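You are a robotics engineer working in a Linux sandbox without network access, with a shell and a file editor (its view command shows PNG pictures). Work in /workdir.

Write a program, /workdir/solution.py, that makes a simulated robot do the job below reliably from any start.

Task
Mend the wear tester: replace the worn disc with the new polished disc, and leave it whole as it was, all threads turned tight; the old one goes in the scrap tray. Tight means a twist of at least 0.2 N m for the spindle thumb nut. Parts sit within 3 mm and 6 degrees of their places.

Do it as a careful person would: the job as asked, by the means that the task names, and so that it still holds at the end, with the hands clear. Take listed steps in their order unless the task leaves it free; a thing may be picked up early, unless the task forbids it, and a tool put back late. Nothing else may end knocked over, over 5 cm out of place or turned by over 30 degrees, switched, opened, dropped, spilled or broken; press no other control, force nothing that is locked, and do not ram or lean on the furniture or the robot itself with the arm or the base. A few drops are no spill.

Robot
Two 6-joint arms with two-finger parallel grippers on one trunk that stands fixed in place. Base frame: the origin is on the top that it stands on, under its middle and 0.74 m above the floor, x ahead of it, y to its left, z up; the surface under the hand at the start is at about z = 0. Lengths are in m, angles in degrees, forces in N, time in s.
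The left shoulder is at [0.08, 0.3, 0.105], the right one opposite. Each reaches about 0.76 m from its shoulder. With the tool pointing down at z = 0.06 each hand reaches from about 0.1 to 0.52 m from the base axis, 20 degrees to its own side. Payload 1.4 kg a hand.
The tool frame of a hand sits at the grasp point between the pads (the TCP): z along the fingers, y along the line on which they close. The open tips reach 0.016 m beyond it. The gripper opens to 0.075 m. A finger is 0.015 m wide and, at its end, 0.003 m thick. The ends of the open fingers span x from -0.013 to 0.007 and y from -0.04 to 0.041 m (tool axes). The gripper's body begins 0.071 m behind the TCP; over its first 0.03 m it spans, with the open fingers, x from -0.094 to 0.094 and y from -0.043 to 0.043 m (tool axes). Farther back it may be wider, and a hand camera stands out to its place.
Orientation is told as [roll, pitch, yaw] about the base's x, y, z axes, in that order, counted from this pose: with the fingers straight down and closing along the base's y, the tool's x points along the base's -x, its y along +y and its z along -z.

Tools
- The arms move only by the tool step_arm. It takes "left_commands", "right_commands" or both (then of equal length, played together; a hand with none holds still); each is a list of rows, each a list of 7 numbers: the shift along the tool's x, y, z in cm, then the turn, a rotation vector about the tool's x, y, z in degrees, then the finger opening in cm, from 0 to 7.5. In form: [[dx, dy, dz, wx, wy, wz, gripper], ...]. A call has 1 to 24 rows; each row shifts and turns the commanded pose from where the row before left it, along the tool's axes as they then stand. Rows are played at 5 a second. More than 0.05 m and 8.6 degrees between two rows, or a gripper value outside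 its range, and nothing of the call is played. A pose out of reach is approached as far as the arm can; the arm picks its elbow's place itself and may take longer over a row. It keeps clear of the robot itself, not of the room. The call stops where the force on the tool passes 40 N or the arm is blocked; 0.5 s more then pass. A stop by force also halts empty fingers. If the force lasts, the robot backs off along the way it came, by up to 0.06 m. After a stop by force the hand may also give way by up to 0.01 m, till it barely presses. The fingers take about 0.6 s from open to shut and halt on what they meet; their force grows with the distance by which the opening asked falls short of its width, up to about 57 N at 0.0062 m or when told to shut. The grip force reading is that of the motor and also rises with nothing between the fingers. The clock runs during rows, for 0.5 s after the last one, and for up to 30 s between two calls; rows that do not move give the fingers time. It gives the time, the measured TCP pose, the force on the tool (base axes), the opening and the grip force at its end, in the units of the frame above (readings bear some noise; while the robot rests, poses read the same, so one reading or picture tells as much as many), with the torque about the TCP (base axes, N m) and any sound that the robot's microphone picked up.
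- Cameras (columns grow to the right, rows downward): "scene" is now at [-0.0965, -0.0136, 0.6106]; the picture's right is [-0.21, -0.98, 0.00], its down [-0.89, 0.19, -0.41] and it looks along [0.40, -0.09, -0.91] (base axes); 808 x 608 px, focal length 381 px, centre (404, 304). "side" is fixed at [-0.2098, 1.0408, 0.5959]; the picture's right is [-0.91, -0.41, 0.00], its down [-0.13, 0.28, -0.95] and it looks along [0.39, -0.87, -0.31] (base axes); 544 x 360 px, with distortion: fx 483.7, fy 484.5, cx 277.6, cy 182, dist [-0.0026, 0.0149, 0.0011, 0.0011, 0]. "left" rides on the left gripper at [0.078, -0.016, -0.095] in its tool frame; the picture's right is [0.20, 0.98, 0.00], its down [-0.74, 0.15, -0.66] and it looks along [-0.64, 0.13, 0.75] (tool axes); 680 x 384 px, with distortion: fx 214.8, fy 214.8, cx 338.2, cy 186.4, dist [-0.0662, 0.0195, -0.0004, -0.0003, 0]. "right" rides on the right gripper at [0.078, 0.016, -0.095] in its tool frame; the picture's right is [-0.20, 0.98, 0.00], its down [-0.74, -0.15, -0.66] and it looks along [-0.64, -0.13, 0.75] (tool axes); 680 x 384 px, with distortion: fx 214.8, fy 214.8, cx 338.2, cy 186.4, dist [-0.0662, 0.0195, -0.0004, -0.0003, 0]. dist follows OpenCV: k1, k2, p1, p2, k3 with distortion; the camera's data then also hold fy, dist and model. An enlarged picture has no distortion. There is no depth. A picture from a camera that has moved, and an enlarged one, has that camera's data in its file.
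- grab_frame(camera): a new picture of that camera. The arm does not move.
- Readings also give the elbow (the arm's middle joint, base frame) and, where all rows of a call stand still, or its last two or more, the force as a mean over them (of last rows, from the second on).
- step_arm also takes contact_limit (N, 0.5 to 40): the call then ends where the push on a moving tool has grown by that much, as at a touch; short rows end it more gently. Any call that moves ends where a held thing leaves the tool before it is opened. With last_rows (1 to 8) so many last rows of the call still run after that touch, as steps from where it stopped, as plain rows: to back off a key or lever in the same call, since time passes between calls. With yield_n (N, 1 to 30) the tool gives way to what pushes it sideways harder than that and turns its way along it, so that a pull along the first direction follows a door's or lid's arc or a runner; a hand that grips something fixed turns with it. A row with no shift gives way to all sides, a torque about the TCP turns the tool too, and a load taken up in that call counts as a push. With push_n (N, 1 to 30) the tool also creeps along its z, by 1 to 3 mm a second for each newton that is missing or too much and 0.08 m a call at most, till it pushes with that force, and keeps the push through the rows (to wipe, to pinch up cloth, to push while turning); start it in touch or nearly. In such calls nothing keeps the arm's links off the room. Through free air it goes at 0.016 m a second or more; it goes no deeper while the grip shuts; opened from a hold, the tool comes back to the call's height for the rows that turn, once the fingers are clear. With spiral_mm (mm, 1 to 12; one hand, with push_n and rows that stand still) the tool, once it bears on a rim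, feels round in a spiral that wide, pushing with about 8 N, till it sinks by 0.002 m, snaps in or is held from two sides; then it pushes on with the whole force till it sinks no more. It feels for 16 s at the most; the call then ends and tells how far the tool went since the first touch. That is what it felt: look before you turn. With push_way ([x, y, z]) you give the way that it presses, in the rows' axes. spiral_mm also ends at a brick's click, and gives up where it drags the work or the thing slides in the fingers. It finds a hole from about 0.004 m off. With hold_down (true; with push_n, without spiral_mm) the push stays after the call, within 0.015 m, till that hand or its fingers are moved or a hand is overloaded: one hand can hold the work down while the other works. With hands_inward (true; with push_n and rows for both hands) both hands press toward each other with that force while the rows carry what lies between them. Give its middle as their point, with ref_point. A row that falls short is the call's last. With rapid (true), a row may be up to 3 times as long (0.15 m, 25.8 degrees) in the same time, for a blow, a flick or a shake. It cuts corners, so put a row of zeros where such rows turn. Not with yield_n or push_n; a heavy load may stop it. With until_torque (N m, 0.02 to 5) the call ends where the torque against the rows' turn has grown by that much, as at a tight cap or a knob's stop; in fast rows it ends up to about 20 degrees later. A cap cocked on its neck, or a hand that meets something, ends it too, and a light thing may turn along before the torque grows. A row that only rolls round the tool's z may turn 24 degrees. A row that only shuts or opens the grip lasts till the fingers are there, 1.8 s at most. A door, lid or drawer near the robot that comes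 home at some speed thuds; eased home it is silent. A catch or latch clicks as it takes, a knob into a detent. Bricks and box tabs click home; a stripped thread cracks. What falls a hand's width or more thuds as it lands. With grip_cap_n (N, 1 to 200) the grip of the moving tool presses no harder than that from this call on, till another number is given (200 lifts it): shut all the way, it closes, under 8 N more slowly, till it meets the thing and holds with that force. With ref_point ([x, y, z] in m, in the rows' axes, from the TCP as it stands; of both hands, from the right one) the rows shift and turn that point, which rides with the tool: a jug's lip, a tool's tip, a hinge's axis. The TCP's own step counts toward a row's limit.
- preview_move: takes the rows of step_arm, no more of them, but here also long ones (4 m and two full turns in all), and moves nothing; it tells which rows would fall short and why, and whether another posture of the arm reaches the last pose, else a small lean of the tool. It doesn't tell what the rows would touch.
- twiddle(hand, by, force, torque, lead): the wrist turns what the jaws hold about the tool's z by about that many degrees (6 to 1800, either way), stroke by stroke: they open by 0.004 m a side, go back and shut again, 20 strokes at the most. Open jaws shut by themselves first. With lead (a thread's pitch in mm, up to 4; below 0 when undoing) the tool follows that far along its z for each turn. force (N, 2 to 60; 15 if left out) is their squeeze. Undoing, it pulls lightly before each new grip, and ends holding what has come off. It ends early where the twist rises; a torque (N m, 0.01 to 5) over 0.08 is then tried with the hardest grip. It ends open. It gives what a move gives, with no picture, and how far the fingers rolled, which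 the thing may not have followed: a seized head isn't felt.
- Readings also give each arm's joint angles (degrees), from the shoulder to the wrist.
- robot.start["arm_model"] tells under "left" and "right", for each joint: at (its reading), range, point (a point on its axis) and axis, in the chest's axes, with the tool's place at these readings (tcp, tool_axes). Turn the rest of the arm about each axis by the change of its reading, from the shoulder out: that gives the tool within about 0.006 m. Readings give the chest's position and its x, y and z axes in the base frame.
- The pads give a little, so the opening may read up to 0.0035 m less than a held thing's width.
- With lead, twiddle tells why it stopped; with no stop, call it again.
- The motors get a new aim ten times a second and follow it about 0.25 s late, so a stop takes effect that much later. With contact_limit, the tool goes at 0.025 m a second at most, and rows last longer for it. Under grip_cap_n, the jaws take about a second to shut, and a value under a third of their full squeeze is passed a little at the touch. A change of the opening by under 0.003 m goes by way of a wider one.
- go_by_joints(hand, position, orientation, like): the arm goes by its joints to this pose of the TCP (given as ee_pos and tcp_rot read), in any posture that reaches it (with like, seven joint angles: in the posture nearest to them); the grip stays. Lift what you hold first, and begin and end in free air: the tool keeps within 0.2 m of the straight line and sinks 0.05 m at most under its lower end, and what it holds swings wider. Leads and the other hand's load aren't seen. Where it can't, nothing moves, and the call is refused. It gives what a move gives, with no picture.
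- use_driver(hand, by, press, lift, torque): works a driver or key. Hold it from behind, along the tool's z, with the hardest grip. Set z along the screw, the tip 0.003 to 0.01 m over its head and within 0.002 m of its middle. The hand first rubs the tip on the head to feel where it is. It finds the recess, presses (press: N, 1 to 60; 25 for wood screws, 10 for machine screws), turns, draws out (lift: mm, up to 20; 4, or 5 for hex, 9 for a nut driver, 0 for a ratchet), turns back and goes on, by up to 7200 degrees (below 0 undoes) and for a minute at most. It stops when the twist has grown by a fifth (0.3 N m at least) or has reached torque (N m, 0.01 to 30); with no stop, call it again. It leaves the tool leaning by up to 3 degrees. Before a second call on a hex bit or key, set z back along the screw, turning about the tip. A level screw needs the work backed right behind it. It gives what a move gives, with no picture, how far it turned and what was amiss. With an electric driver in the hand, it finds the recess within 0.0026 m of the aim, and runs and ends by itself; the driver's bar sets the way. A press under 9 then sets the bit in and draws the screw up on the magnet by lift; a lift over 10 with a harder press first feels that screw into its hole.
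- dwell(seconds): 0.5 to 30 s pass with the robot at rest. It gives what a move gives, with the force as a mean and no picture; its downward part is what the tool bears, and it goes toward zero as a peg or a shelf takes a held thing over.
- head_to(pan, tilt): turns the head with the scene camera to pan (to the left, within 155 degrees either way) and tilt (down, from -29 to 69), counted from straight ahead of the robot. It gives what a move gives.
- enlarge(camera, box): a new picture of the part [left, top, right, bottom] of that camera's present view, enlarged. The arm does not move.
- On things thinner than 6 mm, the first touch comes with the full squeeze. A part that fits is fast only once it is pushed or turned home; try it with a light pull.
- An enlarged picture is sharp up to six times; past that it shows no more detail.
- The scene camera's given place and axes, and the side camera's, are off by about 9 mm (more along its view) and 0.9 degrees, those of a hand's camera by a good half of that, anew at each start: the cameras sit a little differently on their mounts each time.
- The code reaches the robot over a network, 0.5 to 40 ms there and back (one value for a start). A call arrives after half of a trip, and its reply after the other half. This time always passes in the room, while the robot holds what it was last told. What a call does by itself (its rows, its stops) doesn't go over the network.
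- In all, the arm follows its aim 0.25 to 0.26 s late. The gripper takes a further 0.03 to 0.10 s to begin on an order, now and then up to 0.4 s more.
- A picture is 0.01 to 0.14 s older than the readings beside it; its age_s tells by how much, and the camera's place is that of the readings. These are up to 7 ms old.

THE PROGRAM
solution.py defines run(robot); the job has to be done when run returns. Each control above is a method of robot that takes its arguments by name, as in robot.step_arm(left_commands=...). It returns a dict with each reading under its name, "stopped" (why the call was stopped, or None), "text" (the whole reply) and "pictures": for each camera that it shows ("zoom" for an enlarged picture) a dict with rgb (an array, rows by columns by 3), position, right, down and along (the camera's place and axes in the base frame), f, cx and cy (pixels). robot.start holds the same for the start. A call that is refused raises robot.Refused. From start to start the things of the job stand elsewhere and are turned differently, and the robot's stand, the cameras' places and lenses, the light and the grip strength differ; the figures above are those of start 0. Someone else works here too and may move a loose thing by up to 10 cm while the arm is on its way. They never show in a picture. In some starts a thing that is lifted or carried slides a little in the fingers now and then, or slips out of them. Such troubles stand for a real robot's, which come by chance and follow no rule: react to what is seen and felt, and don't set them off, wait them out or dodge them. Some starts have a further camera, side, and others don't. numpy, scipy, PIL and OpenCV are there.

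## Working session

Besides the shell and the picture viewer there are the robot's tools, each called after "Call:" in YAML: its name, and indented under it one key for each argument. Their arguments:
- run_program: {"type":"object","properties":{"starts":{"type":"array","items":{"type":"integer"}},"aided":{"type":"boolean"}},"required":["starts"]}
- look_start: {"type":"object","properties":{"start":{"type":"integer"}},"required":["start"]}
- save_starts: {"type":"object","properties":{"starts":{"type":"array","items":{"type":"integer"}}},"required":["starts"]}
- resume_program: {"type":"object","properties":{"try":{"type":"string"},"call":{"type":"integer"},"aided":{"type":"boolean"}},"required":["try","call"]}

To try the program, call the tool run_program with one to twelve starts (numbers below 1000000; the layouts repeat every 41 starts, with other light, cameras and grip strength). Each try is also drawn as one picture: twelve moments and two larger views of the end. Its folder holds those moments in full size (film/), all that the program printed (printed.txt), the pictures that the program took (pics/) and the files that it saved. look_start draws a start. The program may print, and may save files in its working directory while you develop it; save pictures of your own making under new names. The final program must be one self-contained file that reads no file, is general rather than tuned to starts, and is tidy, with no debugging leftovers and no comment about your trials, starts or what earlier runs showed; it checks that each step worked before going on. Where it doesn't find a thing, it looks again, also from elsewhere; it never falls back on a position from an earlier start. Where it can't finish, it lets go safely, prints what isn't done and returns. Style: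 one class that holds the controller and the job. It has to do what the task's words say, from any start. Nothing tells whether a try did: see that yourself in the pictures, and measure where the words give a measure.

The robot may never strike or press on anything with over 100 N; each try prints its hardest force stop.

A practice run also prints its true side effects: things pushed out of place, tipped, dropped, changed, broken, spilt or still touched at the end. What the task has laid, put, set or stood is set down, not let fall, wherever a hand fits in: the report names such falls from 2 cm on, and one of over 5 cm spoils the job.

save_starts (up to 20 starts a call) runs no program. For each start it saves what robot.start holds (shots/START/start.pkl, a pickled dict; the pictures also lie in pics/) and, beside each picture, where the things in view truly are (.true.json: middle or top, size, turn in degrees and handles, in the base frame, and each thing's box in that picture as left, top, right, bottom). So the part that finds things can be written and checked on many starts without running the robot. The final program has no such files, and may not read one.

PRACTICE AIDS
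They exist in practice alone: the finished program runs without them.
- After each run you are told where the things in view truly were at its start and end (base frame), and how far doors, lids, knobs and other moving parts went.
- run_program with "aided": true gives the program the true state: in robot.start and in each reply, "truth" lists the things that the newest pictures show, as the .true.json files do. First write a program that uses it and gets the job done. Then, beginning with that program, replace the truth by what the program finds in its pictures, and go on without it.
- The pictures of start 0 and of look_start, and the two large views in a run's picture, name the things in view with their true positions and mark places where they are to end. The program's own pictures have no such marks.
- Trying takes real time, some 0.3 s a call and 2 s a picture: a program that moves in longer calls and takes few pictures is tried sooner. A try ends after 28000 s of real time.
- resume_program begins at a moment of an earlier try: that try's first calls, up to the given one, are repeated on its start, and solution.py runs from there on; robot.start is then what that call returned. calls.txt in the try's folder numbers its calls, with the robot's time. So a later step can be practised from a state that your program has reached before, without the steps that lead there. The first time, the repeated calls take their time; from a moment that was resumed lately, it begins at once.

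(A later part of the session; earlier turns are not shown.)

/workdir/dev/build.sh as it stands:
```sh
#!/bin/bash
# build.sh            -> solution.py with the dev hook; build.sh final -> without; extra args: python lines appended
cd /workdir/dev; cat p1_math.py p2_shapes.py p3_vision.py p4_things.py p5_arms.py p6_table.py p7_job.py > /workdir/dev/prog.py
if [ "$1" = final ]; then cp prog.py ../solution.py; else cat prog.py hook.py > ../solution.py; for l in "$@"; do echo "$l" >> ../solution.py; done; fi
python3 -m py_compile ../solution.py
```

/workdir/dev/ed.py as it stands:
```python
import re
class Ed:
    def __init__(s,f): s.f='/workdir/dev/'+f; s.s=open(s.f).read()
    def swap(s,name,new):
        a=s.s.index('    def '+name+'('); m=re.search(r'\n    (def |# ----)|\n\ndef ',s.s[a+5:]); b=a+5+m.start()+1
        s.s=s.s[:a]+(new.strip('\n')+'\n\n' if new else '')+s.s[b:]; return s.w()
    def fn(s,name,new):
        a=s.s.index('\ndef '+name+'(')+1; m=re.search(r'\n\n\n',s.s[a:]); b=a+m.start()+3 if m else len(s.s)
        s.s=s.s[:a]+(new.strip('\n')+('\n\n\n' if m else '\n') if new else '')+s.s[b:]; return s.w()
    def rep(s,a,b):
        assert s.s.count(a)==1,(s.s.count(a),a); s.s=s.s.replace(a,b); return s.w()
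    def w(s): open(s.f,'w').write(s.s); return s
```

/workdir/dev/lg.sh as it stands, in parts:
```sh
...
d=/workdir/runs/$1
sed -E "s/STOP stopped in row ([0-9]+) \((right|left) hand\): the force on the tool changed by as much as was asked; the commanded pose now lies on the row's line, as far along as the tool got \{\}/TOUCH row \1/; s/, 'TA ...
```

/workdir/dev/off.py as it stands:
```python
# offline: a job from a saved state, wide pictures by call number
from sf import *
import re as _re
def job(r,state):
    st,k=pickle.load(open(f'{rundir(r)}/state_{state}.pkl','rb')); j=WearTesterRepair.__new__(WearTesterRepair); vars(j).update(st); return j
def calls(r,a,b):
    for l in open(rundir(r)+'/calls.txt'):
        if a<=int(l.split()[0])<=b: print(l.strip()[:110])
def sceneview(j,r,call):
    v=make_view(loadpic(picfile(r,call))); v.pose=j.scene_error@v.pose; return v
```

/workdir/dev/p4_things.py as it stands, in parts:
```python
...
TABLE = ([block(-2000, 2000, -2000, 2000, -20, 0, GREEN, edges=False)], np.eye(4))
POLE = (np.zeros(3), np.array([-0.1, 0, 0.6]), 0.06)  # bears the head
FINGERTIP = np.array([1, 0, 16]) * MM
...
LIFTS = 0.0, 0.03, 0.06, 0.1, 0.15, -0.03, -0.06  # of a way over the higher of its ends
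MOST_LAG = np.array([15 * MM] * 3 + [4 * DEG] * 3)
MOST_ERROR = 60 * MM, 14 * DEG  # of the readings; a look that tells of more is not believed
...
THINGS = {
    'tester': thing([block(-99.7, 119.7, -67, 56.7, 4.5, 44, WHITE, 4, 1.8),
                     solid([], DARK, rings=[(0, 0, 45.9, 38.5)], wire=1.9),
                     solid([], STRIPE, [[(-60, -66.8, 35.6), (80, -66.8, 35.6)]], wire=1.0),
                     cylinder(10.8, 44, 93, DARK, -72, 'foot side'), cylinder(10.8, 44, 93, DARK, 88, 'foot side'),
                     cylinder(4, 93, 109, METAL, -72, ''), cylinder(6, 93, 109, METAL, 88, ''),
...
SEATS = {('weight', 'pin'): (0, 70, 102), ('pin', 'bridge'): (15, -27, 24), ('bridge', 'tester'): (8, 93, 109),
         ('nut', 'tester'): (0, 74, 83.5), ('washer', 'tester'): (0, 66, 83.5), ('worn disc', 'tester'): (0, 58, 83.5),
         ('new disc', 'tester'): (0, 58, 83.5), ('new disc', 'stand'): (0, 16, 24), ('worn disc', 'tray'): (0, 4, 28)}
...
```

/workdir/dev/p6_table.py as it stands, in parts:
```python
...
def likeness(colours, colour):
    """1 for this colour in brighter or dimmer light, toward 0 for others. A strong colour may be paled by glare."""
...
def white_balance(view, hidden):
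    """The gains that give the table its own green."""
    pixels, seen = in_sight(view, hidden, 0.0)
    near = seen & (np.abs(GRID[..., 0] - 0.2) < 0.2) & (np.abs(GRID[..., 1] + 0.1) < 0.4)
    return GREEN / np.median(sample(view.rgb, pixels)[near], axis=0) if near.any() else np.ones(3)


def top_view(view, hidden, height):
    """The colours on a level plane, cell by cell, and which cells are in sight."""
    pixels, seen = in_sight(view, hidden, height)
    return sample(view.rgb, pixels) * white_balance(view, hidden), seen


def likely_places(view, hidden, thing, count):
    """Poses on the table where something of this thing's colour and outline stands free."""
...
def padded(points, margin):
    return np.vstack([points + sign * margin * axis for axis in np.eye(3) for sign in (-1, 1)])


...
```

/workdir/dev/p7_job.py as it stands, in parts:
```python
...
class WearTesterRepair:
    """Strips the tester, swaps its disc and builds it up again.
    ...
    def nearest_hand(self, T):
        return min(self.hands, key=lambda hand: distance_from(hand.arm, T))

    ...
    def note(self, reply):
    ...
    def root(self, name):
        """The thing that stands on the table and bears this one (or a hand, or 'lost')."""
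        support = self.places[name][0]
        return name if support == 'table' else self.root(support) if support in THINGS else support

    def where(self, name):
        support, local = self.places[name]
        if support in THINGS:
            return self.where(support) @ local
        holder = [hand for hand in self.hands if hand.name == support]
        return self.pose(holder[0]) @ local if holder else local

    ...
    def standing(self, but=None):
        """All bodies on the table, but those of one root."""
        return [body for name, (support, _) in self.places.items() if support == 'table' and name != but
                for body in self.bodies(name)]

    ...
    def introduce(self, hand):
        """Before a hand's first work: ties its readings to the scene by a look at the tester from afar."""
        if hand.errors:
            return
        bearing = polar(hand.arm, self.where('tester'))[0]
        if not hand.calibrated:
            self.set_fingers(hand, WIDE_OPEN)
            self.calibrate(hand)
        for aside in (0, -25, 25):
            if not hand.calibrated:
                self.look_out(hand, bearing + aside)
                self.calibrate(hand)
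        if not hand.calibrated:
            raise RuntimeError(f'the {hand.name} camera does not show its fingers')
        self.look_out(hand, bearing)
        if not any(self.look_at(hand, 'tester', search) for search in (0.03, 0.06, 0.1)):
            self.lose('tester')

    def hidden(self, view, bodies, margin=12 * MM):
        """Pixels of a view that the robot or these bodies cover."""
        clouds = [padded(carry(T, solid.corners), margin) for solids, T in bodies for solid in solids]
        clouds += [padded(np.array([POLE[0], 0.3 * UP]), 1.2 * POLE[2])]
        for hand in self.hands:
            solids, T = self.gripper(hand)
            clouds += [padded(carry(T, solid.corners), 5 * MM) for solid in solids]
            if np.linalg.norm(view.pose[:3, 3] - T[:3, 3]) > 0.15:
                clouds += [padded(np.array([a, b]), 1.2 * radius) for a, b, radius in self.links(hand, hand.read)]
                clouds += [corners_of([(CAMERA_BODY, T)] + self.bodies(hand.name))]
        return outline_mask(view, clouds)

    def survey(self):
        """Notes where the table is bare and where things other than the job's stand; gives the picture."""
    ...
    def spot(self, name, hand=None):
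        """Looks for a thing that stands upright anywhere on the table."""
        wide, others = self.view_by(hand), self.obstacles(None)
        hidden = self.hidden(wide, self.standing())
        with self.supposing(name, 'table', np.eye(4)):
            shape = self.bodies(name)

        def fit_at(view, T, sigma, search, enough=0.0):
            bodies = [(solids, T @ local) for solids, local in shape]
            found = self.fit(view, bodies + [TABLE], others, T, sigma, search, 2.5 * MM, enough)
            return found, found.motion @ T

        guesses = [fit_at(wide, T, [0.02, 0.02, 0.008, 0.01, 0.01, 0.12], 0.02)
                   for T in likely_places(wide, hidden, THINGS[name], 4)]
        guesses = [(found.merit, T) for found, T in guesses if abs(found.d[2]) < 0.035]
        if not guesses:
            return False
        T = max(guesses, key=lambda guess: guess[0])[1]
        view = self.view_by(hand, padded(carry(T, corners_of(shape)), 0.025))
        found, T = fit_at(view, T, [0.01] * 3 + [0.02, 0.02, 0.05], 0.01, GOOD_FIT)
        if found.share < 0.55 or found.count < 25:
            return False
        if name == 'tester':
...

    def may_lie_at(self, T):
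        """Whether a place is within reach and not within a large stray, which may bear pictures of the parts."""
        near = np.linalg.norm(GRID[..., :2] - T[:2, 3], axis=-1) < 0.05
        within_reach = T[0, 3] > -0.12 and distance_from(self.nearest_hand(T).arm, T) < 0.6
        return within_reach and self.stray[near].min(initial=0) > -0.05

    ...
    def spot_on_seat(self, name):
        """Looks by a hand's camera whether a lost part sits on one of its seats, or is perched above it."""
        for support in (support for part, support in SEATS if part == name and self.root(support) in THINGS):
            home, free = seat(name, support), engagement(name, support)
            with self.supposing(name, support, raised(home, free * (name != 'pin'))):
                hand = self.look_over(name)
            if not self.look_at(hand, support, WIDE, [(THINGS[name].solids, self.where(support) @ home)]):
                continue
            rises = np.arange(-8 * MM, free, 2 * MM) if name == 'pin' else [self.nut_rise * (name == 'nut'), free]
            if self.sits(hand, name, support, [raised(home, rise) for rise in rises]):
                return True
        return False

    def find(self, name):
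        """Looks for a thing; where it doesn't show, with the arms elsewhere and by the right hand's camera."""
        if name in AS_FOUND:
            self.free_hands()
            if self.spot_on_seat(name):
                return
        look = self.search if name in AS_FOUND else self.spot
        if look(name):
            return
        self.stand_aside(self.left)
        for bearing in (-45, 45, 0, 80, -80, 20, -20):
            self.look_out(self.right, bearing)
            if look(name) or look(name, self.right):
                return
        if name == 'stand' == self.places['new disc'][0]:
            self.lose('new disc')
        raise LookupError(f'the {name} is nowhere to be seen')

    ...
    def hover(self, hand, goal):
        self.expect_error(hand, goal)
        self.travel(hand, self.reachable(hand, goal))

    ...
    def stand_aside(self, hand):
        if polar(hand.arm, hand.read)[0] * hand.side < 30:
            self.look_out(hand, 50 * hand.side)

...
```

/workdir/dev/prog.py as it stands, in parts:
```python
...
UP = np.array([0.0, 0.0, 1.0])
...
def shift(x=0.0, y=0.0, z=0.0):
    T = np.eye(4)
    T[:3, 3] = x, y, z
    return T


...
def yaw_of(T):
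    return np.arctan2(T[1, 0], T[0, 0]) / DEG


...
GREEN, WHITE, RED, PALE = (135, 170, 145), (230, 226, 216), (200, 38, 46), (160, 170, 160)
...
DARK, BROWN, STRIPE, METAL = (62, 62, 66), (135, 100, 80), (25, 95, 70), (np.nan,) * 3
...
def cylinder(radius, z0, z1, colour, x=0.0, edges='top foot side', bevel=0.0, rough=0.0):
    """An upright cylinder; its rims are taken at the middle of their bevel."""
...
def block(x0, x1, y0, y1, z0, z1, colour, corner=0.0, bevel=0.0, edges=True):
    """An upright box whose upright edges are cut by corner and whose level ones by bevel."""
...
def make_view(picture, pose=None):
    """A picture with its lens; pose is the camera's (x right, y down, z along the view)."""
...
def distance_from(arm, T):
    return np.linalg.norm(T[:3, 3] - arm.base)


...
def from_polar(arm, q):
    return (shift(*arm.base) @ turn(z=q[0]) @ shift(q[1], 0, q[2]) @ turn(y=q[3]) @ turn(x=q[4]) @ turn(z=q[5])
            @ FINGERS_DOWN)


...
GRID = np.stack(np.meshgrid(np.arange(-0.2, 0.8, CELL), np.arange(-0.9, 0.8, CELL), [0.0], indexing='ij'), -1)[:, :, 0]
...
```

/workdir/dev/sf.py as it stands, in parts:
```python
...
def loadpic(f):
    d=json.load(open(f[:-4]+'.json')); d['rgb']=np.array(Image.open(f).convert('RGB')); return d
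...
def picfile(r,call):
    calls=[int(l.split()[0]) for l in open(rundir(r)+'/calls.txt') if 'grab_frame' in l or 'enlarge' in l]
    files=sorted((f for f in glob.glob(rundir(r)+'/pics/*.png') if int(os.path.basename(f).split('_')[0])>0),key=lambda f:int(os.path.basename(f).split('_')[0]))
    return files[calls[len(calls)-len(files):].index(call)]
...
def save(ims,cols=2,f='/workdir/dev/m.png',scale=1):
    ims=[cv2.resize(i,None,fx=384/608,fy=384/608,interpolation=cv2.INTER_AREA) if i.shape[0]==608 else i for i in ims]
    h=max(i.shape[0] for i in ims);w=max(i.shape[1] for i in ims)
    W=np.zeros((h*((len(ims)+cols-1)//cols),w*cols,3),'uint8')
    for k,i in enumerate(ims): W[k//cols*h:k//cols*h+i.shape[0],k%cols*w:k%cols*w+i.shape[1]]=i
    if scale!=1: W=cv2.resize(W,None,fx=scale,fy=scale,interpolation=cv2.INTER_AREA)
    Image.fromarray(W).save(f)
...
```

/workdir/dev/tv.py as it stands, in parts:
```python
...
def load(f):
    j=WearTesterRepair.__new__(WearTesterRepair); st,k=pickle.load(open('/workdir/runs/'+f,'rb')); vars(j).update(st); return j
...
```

```bash
cd /workdir/dev; cat > e_16.py <<'E'
from ed import Ed
t=Ed('p4_things.py')
t.rep("""POLE = (np.zeros(3)""","""ARM_FOOT = [block(-34, 34, -100, 100, 0, 8, DARK, edges=False), cylinder(35, 8, 100, DARK, edges='')]
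POLE = (np.zeros(3)""")
t.rep("""MOST_LAG = ""","""# Bearings and rolls of a hand that looks for something. Rolled, its camera shows the table by the arm's foot.
LOOKOUTS = [(-45, 90), (10, -90), (-45, 0), (45, 0), (0, 0), (80, 0), (-80, 0), (20, 0), (-20, 0), (-60, -90), (40, 90)]
MOST_LAG = """)
j=Ed('p7_job.py')
j.rep("""        hidden = self.hidden(wide, self.standing())
        with self.supposing""","""        hidden = self.hidden(wide, self.standing() + [(ARM_FOOT, shift(*each.arm.base)) for each in self.hands])
        with self.supposing""")
j.rep("if abs(found.d[2]) < 0.035]","if abs(found.d[2]) < 0.035 and self.within_reach(T)]")
j.swap('may_lie_at','''
    def within_reach(self, T):
        return T[0, 3] > -0.12 and distance_from(self.nearest_hand(T).arm, T) < 0.6

    def may_lie_at(self, T):
        """Whether a place is within reach and not within a large stray, which may bear pictures of the parts."""
        near = np.linalg.norm(GRID[..., :2] - T[:2, 3], axis=-1) < 0.05
        return self.within_reach(T) and self.stray[near].min(initial=0) > -0.05
''')
j.rep("""        for support in (support for part, support in SEATS if part == name and self.root(support) in THINGS):
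""","""        taken = [(support, SEATS.get((other, support))) for other, (support, _) in self.places.items()]
        for (part, support), place in SEATS.items():
            if part != name or self.root(support) not in THINGS or (support, place) in taken:
                continue
""")
j.rep('''whether a lost part sits on one of its seats, or is perched above it."""''','''whether a lost part sits on one of its vacant seats, or is perched above it."""''')
j.rep("""        self.stand_aside(self.left)
        for bearing in (-45, 45, 0, 80, -80, 20, -20):
            self.look_out(self.right, bearing)
""","""        self.stand_aside(self.left)
        if self.root('tester') in THINGS:
            self.introduce(self.right)
        for bearing, roll in LOOKOUTS:
            self.look_out(self.right, bearing, roll)
""")
j.swap('look_out','''
    def look_out(self, hand, bearing, roll=0):
        self.hover(hand, from_polar(hand.arm, [bearing, 0.2, 0.21, -20, 0, roll]))
''')
E
python3 e_16.py && ./build.sh "STOP_AT=('weight','table')" && awk 'length>120{print FILENAME": "FNR": "length}' prog.py
```

```text
(no output)
```

Call:
run_program:
  starts: [205,13,151,11,34,203,0,54]
  aided: true

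```text
start 205: the program ran to its end; ended at 34 s after 19 calls; force stops 0; side effects: none; picture: runs/034_start205/film.png
truly, at the start (base frame, m): wear tester base middle [0.256, -0.151, 0.055], turned -114.0 degrees; polished disc middle [0.181, -0.378, 0.02], turned -100.0 degrees; clamp washer middle [0.265, -0.144, 0.07], turned -114.0 degrees; pin bridge middle [0.262, -0.152, 0.105], turned -114.0 degrees; wear pin middle [0.256, -0.165, 0.117], turned -114.0 degrees; pin weight middle [0.256, -0.165, 0.148], turned -114.0 degrees; spindle thumb nut middle [0.265, -0.144, 0.081], turned -114.0 degrees; worn disc middle [0.265, -0.144, 0.062], turned -114.0 degrees; scrap tray floor top [0.353, 0.082, 0.004], turned -109.0 degrees; leaflet middle [0.521, -0.497, 0.133], turned -90.0 degrees; scrap tray middle [0.353, 0.082, 0.014], turned -109.0 degrees; disc stand middle [0.181, -0.378, 0.012], turned -100.0 degrees
truly, at the end (base frame, m): wear tester base middle [0.256, -0.151, 0.055], turned -114.0 degrees; polished disc middle [0.181, -0.378, 0.02], turned -100.0 degrees; clamp washer middle [0.265, -0.144, 0.07], turned -114.0 degrees; pin bridge middle [0.262, -0.152, 0.105], turned -114.0 degrees; wear pin middle [0.256, -0.165, 0.117], turned -114.0 degrees; pin weight middle [0.256, -0.165, 0.148], turned -114.0 degrees; spindle thumb nut middle [0.265, -0.144, 0.081], turned -114.0 degrees; worn disc middle [0.265, -0.144, 0.062], turned -114.0 degrees; scrap tray floor top [0.353, 0.082, 0.004], turned -109.0 degrees; disc stand middle [0.181, -0.378, 0.012], turned -100.0 degrees; leaflet middle [0.521, -0.497, 0.133], turned -90.0 degrees
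calls 19 t 25.5 cpu 19

start 13: the program ran to its end; ended at 37 s after 19 calls; force stops 0; side effects: none; picture: runs/034_start13/film.png
truly, at the start (base frame, m): wear tester base middle [0.249, -0.167, 0.055], turned -136.0 degrees; polished disc middle [0.183, -0.37, 0.02], turned -85.0 degrees; clamp washer middle [0.26, -0.163, 0.07], turned -136.0 degrees; pin bridge middle [0.254, -0.169, 0.105], turned -136.0 degrees; wear pin middle [0.243, -0.179, 0.117], turned -136.0 degrees; pin weight middle [0.243, -0.179, 0.148], turned -136.0 degrees; spindle thumb nut middle [0.26, -0.163, 0.081], turned -136.0 degrees; worn disc middle [0.26, -0.163, 0.062], turned -136.0 degrees; scrap tray floor top [0.24, 0.149, 0.004], turned -62.0 degrees; leaflet middle [0.503, -0.42, 0.133], turned -90.0 degrees; scrap tray middle [0.24, 0.149, 0.014], turned -62.0 degrees; disc stand middle [0.183, -0.37, 0.012], turned -85.0 degrees
truly, at the end (base frame, m): wear tester base middle [0.249, -0.167, 0.055], turned -136.0 degrees; polished disc middle [0.183, -0.37, 0.02], turned -85.0 degrees; clamp washer middle [0.26, -0.163, 0.07], turned -136.0 degrees; pin bridge middle [0.254, -0.169, 0.105], turned -136.0 degrees; wear pin middle [0.243, -0.179, 0.117], turned -136.0 degrees; pin weight middle [0.243, -0.179, 0.148], turned -136.0 degrees; spindle thumb nut middle [0.26, -0.163, 0.081], turned -136.0 degrees; worn disc middle [0.26, -0.163, 0.062], turned -136.0 degrees; scrap tray floor top [0.24, 0.149, 0.004], turned -62.0 degrees; disc stand middle [0.183, -0.37, 0.012], turned -85.0 degrees; leaflet middle [0.503, -0.42, 0.133], turned -90.0 degrees; scrap tray middle [0.24, 0.149, 0.014], turned -62.0 degrees
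calls 19 t 27.7 cpu 23

start 151: the program ran to its end; ended at 18 s after 13 calls; force stops 0; side effects: none; picture: runs/034_start151/film.png
truly, at the start (base frame, m): wear tester base middle [0.317, -0.201, 0.055], turned -45.0 degrees; polished disc middle [0.509, -0.276, 0.02], turned -44.0 degrees; clamp washer middle [0.314, -0.19, 0.07], turned -45.0 degrees; pin bridge middle [0.319, -0.196, 0.105], turned -45.0 degrees; wear pin middle [0.33, -0.207, 0.117], turned -45.0 degrees; pin weight middle [0.33, -0.207, 0.148], turned -45.0 degrees; spindle thumb nut middle [0.314, -0.19, 0.081], turned -45.0 degrees; worn disc middle [0.314, -0.19, 0.062], turned -45.0 degrees; scrap tray floor top [0.246, 0.102, 0.004], turned -10.0 degrees; disc stand middle [0.509, -0.276, 0.012], turned -44.0 degrees; leaflet middle [0.629, -0.148, 0.133], turned -47.0 degrees; scrap tray middle [0.246, 0.102, 0.014], turned -10.0 degrees
truly, at the end (base frame, m): wear tester base middle [0.317, -0.201, 0.055], turned -45.0 degrees; polished disc middle [0.509, -0.276, 0.02], turned -44.0 degrees; clamp washer middle [0.314, -0.19, 0.07], turned -45.0 degrees; pin bridge middle [0.319, -0.196, 0.105], turned -45.0 degrees; wear pin middle [0.33, -0.207, 0.117], turned -45.0 degrees; pin weight middle [0.33, -0.207, 0.148], turned -45.0 degrees; spindle thumb nut middle [0.314, -0.19, 0.081], turned -45.0 degrees; worn disc middle [0.314, -0.19, 0.062], turned -45.0 degrees; scrap tray floor top [0.246, 0.102, 0.004], turned -10.0 degrees; disc stand middle [0.509, -0.276, 0.012], turned -44.0 degrees; scrap tray middle [0.246, 0.102, 0.014], turned -10.0 degrees; leaflet middle [0.629, -0.148, 0.133], turned -47.0 degrees
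calls 13 t 17.5 cpu 10

start 11: the program ran to its end; ended at 30 s after 17 calls; force stops 0; side effects: none; picture: runs/034_start11/film.png
truly, at the start (base frame, m): wear tester base middle [0.249, -0.169, 0.055], turned -104.0 degrees; polished disc middle [0.22, -0.39, 0.02], turned -87.0 degrees; clamp washer middle [0.256, -0.161, 0.07], turned -104.0 degrees; pin bridge middle [0.254, -0.169, 0.105], turned -104.0 degrees; wear pin middle [0.251, -0.183, 0.117], turned -104.0 degrees; pin weight middle [0.251, -0.183, 0.148], turned -104.0 degrees; spindle thumb nut middle [0.256, -0.161, 0.081], turned -104.0 degrees; worn disc middle [0.256, -0.161, 0.062], turned -104.0 degrees; scrap tray floor top [0.34, 0.094, 0.004], turned -77.0 degrees; disc stand middle [0.22, -0.39, 0.012], turned -87.0 degrees; scrap tray middle [0.34, 0.094, 0.014], turned -77.0 degrees; leaflet middle [0.495, -0.46, 0.133], turned -82.0 degrees
truly, at the end (base frame, m): wear tester base middle [0.249, -0.169, 0.055], turned -104.0 degrees; polished disc middle [0.22, -0.39, 0.02], turned -87.0 degrees; clamp washer middle [0.256, -0.161, 0.07], turned -104.0 degrees; pin bridge middle [0.254, -0.169, 0.105], turned -104.0 degrees; wear pin middle [0.251, -0.183, 0.117], turned -104.0 degrees; pin weight middle [0.251, -0.183, 0.148], turned -104.0 degrees; spindle thumb nut middle [0.256, -0.161, 0.081], turned -104.0 degrees; worn disc middle [0.256, -0.161, 0.062], turned -104.0 degrees; scrap tray floor top [0.34, 0.094, 0.004], turned -77.0 degrees; disc stand middle [0.22, -0.39, 0.012], turned -87.0 degrees; leaflet middle [0.495, -0.46, 0.133], turned -82.0 degrees; scrap tray middle [0.34, 0.094, 0.014], turned -77.0 degrees
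calls 17 t 26.6 cpu 15

start 34: the program ran to its end; ended at 23 s after 15 calls; force stops 0; side effects: none; picture: runs/034_start34/film.png
truly, at the start (base frame, m): wear tester base middle [0.236, -0.14, 0.055], turned -38.0 degrees; polished disc middle [0.208, -0.376, 0.02], turned -88.0 degrees; clamp washer middle [0.231, -0.13, 0.07], turned -38.0 degrees; pin bridge middle [0.238, -0.135, 0.105], turned -38.0 degrees; wear pin middle [0.25, -0.144, 0.117], turned -38.0 degrees; pin weight middle [0.25, -0.144, 0.148], turned -38.0 degrees; spindle thumb nut middle [0.231, -0.13, 0.081], turned -38.0 degrees; worn disc middle [0.231, -0.13, 0.062], turned -38.0 degrees; scrap tray floor top [0.304, 0.135, 0.004], turned -59.0 degrees; leaflet middle [0.497, -0.421, 0.133], turned -92.0 degrees; scrap tray middle [0.304, 0.135, 0.014], turned -59.0 degrees; disc stand middle [0.208, -0.376, 0.012], turned -88.0 degrees
truly, at the end (base frame, m): wear tester base middle [0.236, -0.14, 0.055], turned -38.0 degrees; polished disc middle [0.208, -0.376, 0.02], turned -88.0 degrees; clamp washer middle [0.231, -0.13, 0.07], turned -38.0 degrees; pin bridge middle [0.238, -0.135, 0.105], turned -38.0 degrees; wear pin middle [0.25, -0.144, 0.117], turned -38.0 degrees; pin weight middle [0.25, -0.144, 0.148], turned -38.0 degrees; spindle thumb nut middle [0.231, -0.13, 0.081], turned -38.0 degrees; worn disc middle [0.231, -0.13, 0.062], turned -38.0 degrees; scrap tray floor top [0.304, 0.135, 0.004], turned -59.0 degrees; disc stand middle [0.208, -0.376, 0.012], turned -88.0 degrees; leaflet middle [0.497, -0.421, 0.133], turned -92.0 degrees; scrap tray middle [0.304, 0.135, 0.014], turned -59.0 degrees
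calls 15 t 21.1 cpu 9

start 203: the program ran to its end; ended at 180 s after 35 calls; force stops 0; side effects: none; picture: runs/034_start203/film.png
truly, at the start (base frame, m): wear tester base middle [0.177, -0.045, 0.055], turned -87.0 degrees; polished disc middle [0.163, -0.218, 0.02], turned -93.0 degrees; clamp washer middle [0.182, -0.034, 0.07], turned -87.0 degrees; pin bridge middle [0.182, -0.042, 0.105], turned -87.0 degrees; wear pin middle [0.183, -0.057, 0.117], turned -87.0 degrees; pin weight middle [0.183, -0.057, 0.148], turned -87.0 degrees; spindle thumb nut middle [0.181, -0.034, 0.081], turned -87.0 degrees; worn disc middle [0.182, -0.034, 0.062], turned -87.0 degrees; scrap tray floor top [0.353, 0.112, 0.004], turned -121.0 degrees; leaflet middle [0.507, -0.304, 0.133], turned -104.0 degrees; scrap tray middle [0.353, 0.112, 0.014], turned -121.0 degrees; disc stand middle [0.163, -0.218, 0.012], turned -93.0 degrees
truly, at the end (base frame, m): wear tester base middle [0.177, -0.045, 0.055], turned -87.0 degrees; polished disc middle [0.163, -0.218, 0.02], turned -93.0 degrees; clamp washer middle [0.182, -0.034, 0.07], turned -87.0 degrees; pin bridge middle [0.182, -0.042, 0.105], turned -87.0 degrees; wear pin middle [0.183, -0.057, 0.117], turned -87.0 degrees; pin weight middle [0.183, -0.057, 0.148], turned -87.0 degrees; spindle thumb nut middle [0.181, -0.034, 0.081], turned -87.0 degrees; worn disc middle [0.182, -0.034, 0.062], turned -87.0 degrees; scrap tray floor top [0.353, 0.112, 0.004], turned -121.0 degrees; disc stand middle [0.163, -0.218, 0.012], turned -93.0 degrees; scrap tray middle [0.353, 0.112, 0.014], turned -121.0 degrees; leaflet middle [0.507, -0.304, 0.133], turned -104.0 degrees
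calls 35 t 178.9 cpu 150

start 0: the program ran to its end; ended at 41 s after 18 calls; force stops 0; side effects: none; picture: runs/034_start0/film.png
truly, at the start (base frame, m): wear tester base middle [0.256, -0.151, 0.055], turned -114.0 degrees; polished disc middle [0.181, -0.378, 0.02], turned -100.0 degrees; clamp washer middle [0.265, -0.144, 0.07], turned -114.0 degrees; pin bridge middle [0.262, -0.152, 0.105], turned -114.0 degrees; wear pin middle [0.256, -0.165, 0.117], turned -114.0 degrees; pin weight middle [0.256, -0.165, 0.148], turned -114.0 degrees; spindle thumb nut middle [0.265, -0.144, 0.081], turned -114.0 degrees; worn disc middle [0.265, -0.144, 0.062], turned -114.0 degrees; scrap tray floor top [0.353, 0.082, 0.004], turned -109.0 degrees; leaflet middle [0.521, -0.497, 0.133], turned -90.0 degrees; scrap tray middle [0.353, 0.082, 0.014], turned -109.0 degrees; disc stand middle [0.181, -0.378, 0.012], turned -100.0 degrees
truly, at the end (base frame, m): wear tester base middle [0.256, -0.151, 0.055], turned -114.0 degrees; polished disc middle [0.181, -0.378, 0.02], turned -100.0 degrees; clamp washer middle [0.265, -0.144, 0.07], turned -114.0 degrees; pin bridge middle [0.262, -0.152, 0.105], turned -114.0 degrees; wear pin middle [0.256, -0.165, 0.117], turned -114.0 degrees; pin weight middle [0.256, -0.165, 0.148], turned -114.0 degrees; spindle thumb nut middle [0.265, -0.144, 0.081], turned -114.0 degrees; worn disc middle [0.265, -0.144, 0.062], turned -114.0 degrees; scrap tray floor top [0.353, 0.082, 0.004], turned -109.0 degrees; disc stand middle [0.181, -0.378, 0.012], turned -100.0 degrees; leaflet middle [0.521, -0.497, 0.133], turned -90.0 degrees
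calls 18 t 31.9 cpu 27

start 54: the program ran to its end; ended at 33 s after 17 calls; force stops 0; side effects: none; picture: runs/034_start54/film.png
truly, at the start (base frame, m): wear tester base middle [0.249, -0.167, 0.055], turned -136.0 degrees; polished disc middle [0.183, -0.37, 0.02], turned -85.0 degrees; clamp washer middle [0.26, -0.163, 0.07], turned -136.0 degrees; pin bridge middle [0.254, -0.169, 0.105], turned -136.0 degrees; wear pin middle [0.243, -0.179, 0.117], turned -136.0 degrees; pin weight middle [0.243, -0.179, 0.148], turned -136.0 degrees; spindle thumb nut middle [0.26, -0.163, 0.081], turned -136.0 degrees; worn disc middle [0.26, -0.163, 0.062], turned -136.0 degrees; scrap tray floor top [0.24, 0.149, 0.004], turned -62.0 degrees; leaflet middle [0.503, -0.42, 0.133], turned -90.0 degrees; scrap tray middle [0.24, 0.149, 0.014], turned -62.0 degrees; disc stand middle [0.183, -0.37, 0.012], turned -85.0 degrees
truly, at the end (base frame, m): wear tester base middle [0.249, -0.167, 0.055], turned -136.0 degrees; polished disc middle [0.183, -0.37, 0.02], turned -85.0 degrees; clamp washer middle [0.26, -0.163, 0.07], turned -136.0 degrees; pin bridge middle [0.254, -0.169, 0.105], turned -136.0 degrees; wear pin middle [0.243, -0.179, 0.117], turned -136.0 degrees; pin weight middle [0.243, -0.179, 0.148], turned -136.0 degrees; spindle thumb nut middle [0.26, -0.163, 0.081], turned -136.0 degrees; worn disc middle [0.26, -0.163, 0.062], turned -136.0 degrees; scrap tray floor top [0.24, 0.149, 0.004], turned -62.0 degrees; disc stand middle [0.183, -0.37, 0.012], turned -85.0 degrees; leaflet middle [0.503, -0.42, 0.133], turned -90.0 degrees; scrap tray middle [0.24, 0.149, 0.014], turned -62.0 degrees
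calls 17 t 30.0 cpu 19
```

```bash
cd /workdir/runs; for d in 034_*; do echo "$d $(grep -B1 "found stand" $d/log.txt | sed -E 's/.*(#[0-9]+ fit[0-9]+).*share ([0-9.]+) n ([0-9]+).*/\1 \2 n\3/; s/.*found stand//; s/tilt [0-9]+//g' | tr '\n' ' ' | tr -s ' ')"; done; sed -E "s/ +/ /g; s/ merit 0\.[0-9]+//; s/, 'TABLE'//" 034_start203/log.txt | cut -c1-130 | sed -n '6,60p' | awk '/share 0.[0-3]/{next} {print}' | head -36
```

```text
034_start0 #15 fit22 0.89 n421 table mid [ 0.171 -0.366 0.008] yaw 79 | truth [0.181, -0.378, 0.012] yaw -100.0 
034_start11 #14 fit16 0.96 n414 table mid [ 0.214 -0.384 0.008] yaw 4 | truth [0.22, -0.39, 0.012] yaw -87.0 
034_start13 #16 fit16 0.94 n419 table mid [ 0.183 -0.375 0.008] yaw 4 | truth [0.183, -0.37, 0.012] yaw -85.0 
034_start151 #5 fit11 0.86 n251 table mid [ 0.496 -0.276 0.008] yaw 45 | truth [0.509, -0.276, 0.012] yaw -44.0 
034_start203 #28 fit84 0.96 n428 table mid [ 0.159 -0.212 0.008] yaw 87 | truth [0.163, -0.218, 0.012] yaw -93.0 
034_start205 #16 fit16 0.86 n410 table mid [ 0.159 -0.358 0.008] yaw 79 | truth [0.181, -0.378, 0.012] yaw -100.0 
034_start34 #12 fit9 0.97 n425 table mid [ 0.211 -0.378 0.008] yaw 3 | truth [0.208, -0.376, 0.012] yaw -88.0 
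034_start54 #14 fit18 0.80 n349 table mid [ 0.194 -0.364 0.008] yaw 5 | truth [0.183, -0.37, 0.012] yaw -85.0 
 #4 travel left [ 50 200 210 -20 0 0] cpu 0.1 gaps [125. 20.] from [102. 37.] to [144. 20.] n 15
 #6 travel right [-45 200 210 -20 0 90] cpu 2.7 gaps [127. -54.] from [108. -56.] to [141. 67.] n 27
 #9 fit19 fit_at ['worn disc'] d[0.1 -0.7 16.6|-1.0 1.5 5.0] share 0.44 n 456 ev 76
 #9 fit20 fit_at ['worn disc'] d[-18.9 25.7 -7.5|0.5 -0.4 -4.2] share 0.42 n 321 ev 26
 #9 fit24 fit_at ['worn disc'] d[27.9 -0.9 -4.2|1.6 0.2 3.4] share 0.41 n 364 ev 37
 #12 travel right [ 10 200 210 -20 0 -90] cpu 1.0 gaps [142. -40.] from [142. 67.] to [177. -39.] n 33
 #15 fit38 fit_at ['worn disc'] d[-17.2 -35.4 -27.5|1.3 0.5 3.4] share 0.45 n 325 ev 56
 #15 fit42 fit_at ['worn disc'] d[-27.4 -8.2 -7.1|-0.2 0.0 -5.1] share 0.43 n 152 ev 22
 #15 fit43 fit_at ['worn disc'] d[33.7 7.9 -13.7|0.2 -0.1 -5.1] share 0.41 n 148 ev 20
 #17 travel right [-45 200 210 -20 0 0] cpu 0.6 gaps [147. -40.] from [177. -39.] to [147. 28.] n 19
```

```bash
cd /workdir/dev; head -5 ../runs/034_start203/log.txt | cut -c1-130; grep -n -B2 "found tester" ../runs/034_start203/log.txt | cut -c1-130; cat > t47.py <<'E'
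from off import *
j=job('034_start203',35); r='034_start203'
v=make_view(loadpic(picfile(r,2)))
j.places.update({n:('lost',np.eye(4)) for n in ('tester','stand','tray')})
st=pickle.load(open('/workdir/shots/39/start.pkl','rb')); j.note(st)
hid=j.hidden(v,[(ARM_FOOT, shift(*e.arm.base)) for e in j.hands])
col,seen=top_view(v,hid,0.022)
print(white_balance(v,hid))
im=v.rgb.copy(); im[hid>0]*=0.5
for T in likely_places(v,hid,THINGS['tester'],4): print(T[:2,3],yaw_of(T))
a=np.where(seen,likeness(col,WHITE),0.35); b=np.where(seen,likeness(col,GREEN),.5)
t=lambda x: np.repeat(cv2.resize((x[::-1,::-1]*255).astype('uint8'),None,fx=1.5,fy=1.5)[...,None],3,2)
save([im.astype('uint8'),t(a),t(b)],3)
E
rm -f m.png; python3 t47.py
```

```text
  #2 fit0 fit_at ['worn disc', 'TABLE'] d[-1.0 -38.8 -27.2|0.7 -1.0 2.2] share 0.35 n 375 merit 0.22 ev 31
  #2 fit1 fit_at ['worn disc', 'TABLE'] d[-0.3 52.7 -41.2|0.7 0.3 1.6] share 0.28 n 321 merit 0.18 ev -19
  #2 fit2 fit_at ['worn disc', 'TABLE'] d[-1.8 22.8 1.4|0.6 1.1 0.5] share 0.20 n 184 merit 0.08 ev -111
  #2 fit3 fit_at ['worn disc', 'TABLE'] d[-18.9 -12.4 -16.0|0.1 0.5 -0.7] share 0.22 n 220 merit 0.09 ev -106
  #2 fit4 fit_at ['worn disc', 'TABLE'] d[-16.7 -52.2 -36.5|-1.3 0.2 1.1] share 0.37 n 316 merit 0.23 ev 33
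85-  #25 fit79 fit_at ['worn disc', 'TABLE'] d[3.7 -9.1 14.4|-1.1 2.5 -7.5] share 0.84 n 723 merit 0.56 ev 323
86-  #26 fit80 fit_at ['worn disc', 'TABLE'] d[0.0 -0.0 -0.0|-0.0 0.0 0.0] share 0.82 n 706 merit 0.52 ev 282
87:  #26 found tester table mid [ 0.178 -0.011  0.022] tilt 0 yaw -90 | truth [0.177, -0.045, 0.055] tilt 0 yaw -87.0
[1.01476936 1.00287474 0.97801959]
[ 0.46858218 -0.19236516] 75.0
[ 0.48341782 -0.17563484] -105.0
[ 0.16666987 -0.13016025] 59.99999999999999
[ 0.18533013 -0.11783975] -120.00000000000001
[ 0.44858218 -0.26436516] 75.0
[ 0.46341782 -0.24763484] -105.0
[-0.18763484 -0.35141782] 165.0
[-0.20436516 -0.33658218] -14.999999999999995
```

View /workdir/dev/m.png

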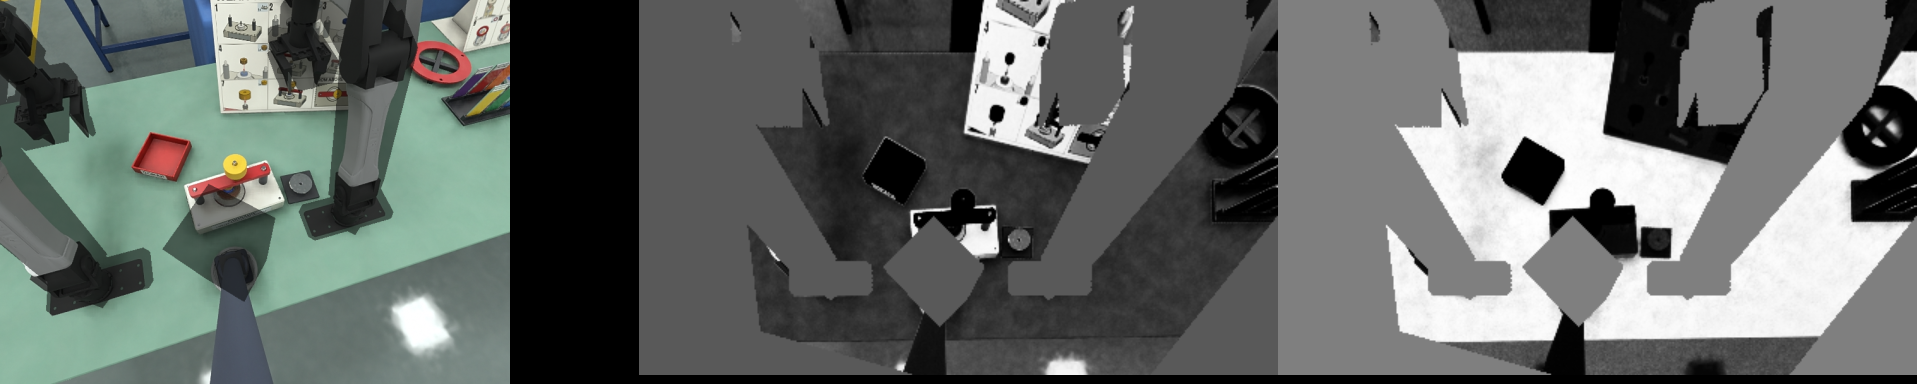

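```bash
cd /workdir/dev; python3 - <<'E'
from ed import Ed
Ed('p7_job.py').rep("clouds += [padded(np.array([POLE[0], 0.3 * UP]), 1.2 * POLE[2])]","clouds += [padded(np.array([POLE[0], POLE[1] / 2]), POLE[2])]")
E
./build.sh; cat > t48.py <<'E'
from off import *
from multiprocessing import Pool
class R:
    Refused=Exception
    def __init__(s,st): s.start=st
    def grab_frame(s,camera): return s.start
    def enlarge(s,camera,box):
        p=dict(s.start['pictures'][camera]); h,w=p['rgb'].shape[:2]; k=w/(box[2]-box[0])
        p['rgb']=cv2.warpAffine(np.asarray(p['rgb']),np.array([[k,0,-k*box[0]+(k-1)/2],[0,k,-k*box[1]+(k-1)/2]]),(w,h),flags=cv2.INTER_CUBIC)
        p['f']*=k; p['cx']=(p['cx']-box[0])*k; p['cy']=(p['cy']-box[1])*k; p.pop('fy',None)
        return {'pictures':{'zoom':p}}
def one(s):
    st=pickle.load(open(f'/workdir/shots/{s}/start.pkl','rb')); j=WearTesterRepair(R(st)); j.survey()
    tr={t['name']:t for t in (lambda d: d if isinstance(d,list) else d['things'])(json.load(open(glob.glob(f'/workdir/shots/{s}/pics/*scene.true.json')[0])))}
    out=f'{s}:'
    for n,tn in (('tester','worn disc'),('stand','disc stand'),('tray','scrap tray')):
        ok=j.spot(n)
        out+=' -' if not ok else ' %.0f'%(1e3*np.linalg.norm(j.where(n)[:2,3]-tr[tn]['centre'][:2])) if tn in tr else ' ?'
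    return out
if __name__=='__main__': print('; '.join(Pool(2).map(one,[s for s in range(40) if s!=14])))
E
time python3 t48.py
```

```text
0: 6 - -; 1: 10 11 12; 2: 17 19 15; 3: 13 11 12; 4: 3 3 4; 5: 5 5 8; 6: 3 3 -; 7: 25 24 26; 8: - 4 11; 9: 12 12 -; 10: 6 7 -; 11: 8 - -; 12: 11 11 9; 13: 3 - 8; 15: 19 14 -; 16: 10 10 -; 17: 10 10 -; 18: 15 14 -; 19: 2 2 -; 20: 8 9 9; 21: 7 - -; 22: 9 - -; 23: 8 10 -; 24: 6 9 -; 25: 9 8 -; 26: 5 6 4; 27: 2 - 2; 28: - - -; 29: 10 - 8; 30: 11 14 11; 31: 17 15 -; 32: - 28 -; 33: 9 - -; 34: 2 - 4; 35: 15 - 16; 36: 6 - -; 37: 12 9 -; 38: 13 15 13; 39: 10 11 -
real	6m56.372s
user	13m35.851s
sys	0m5.896s
```

```bash
cd /workdir/dev; ./build.sh; tail -3 ../solution.py | cut -c1-100
```

```text
    except Exception: _log(_tb.format_exc()[-900:]); print(_tb.format_exc().splitlines()[-1])
    open('log.txt', 'w').write('\n'.join(_lines) + '\n'); _pk.dump(job.fits, open('fits.pkl', 'wb'))
    print('calls', spy.n, 't', spy.t, 'cpu %.0f' % _tm.process_time())
```

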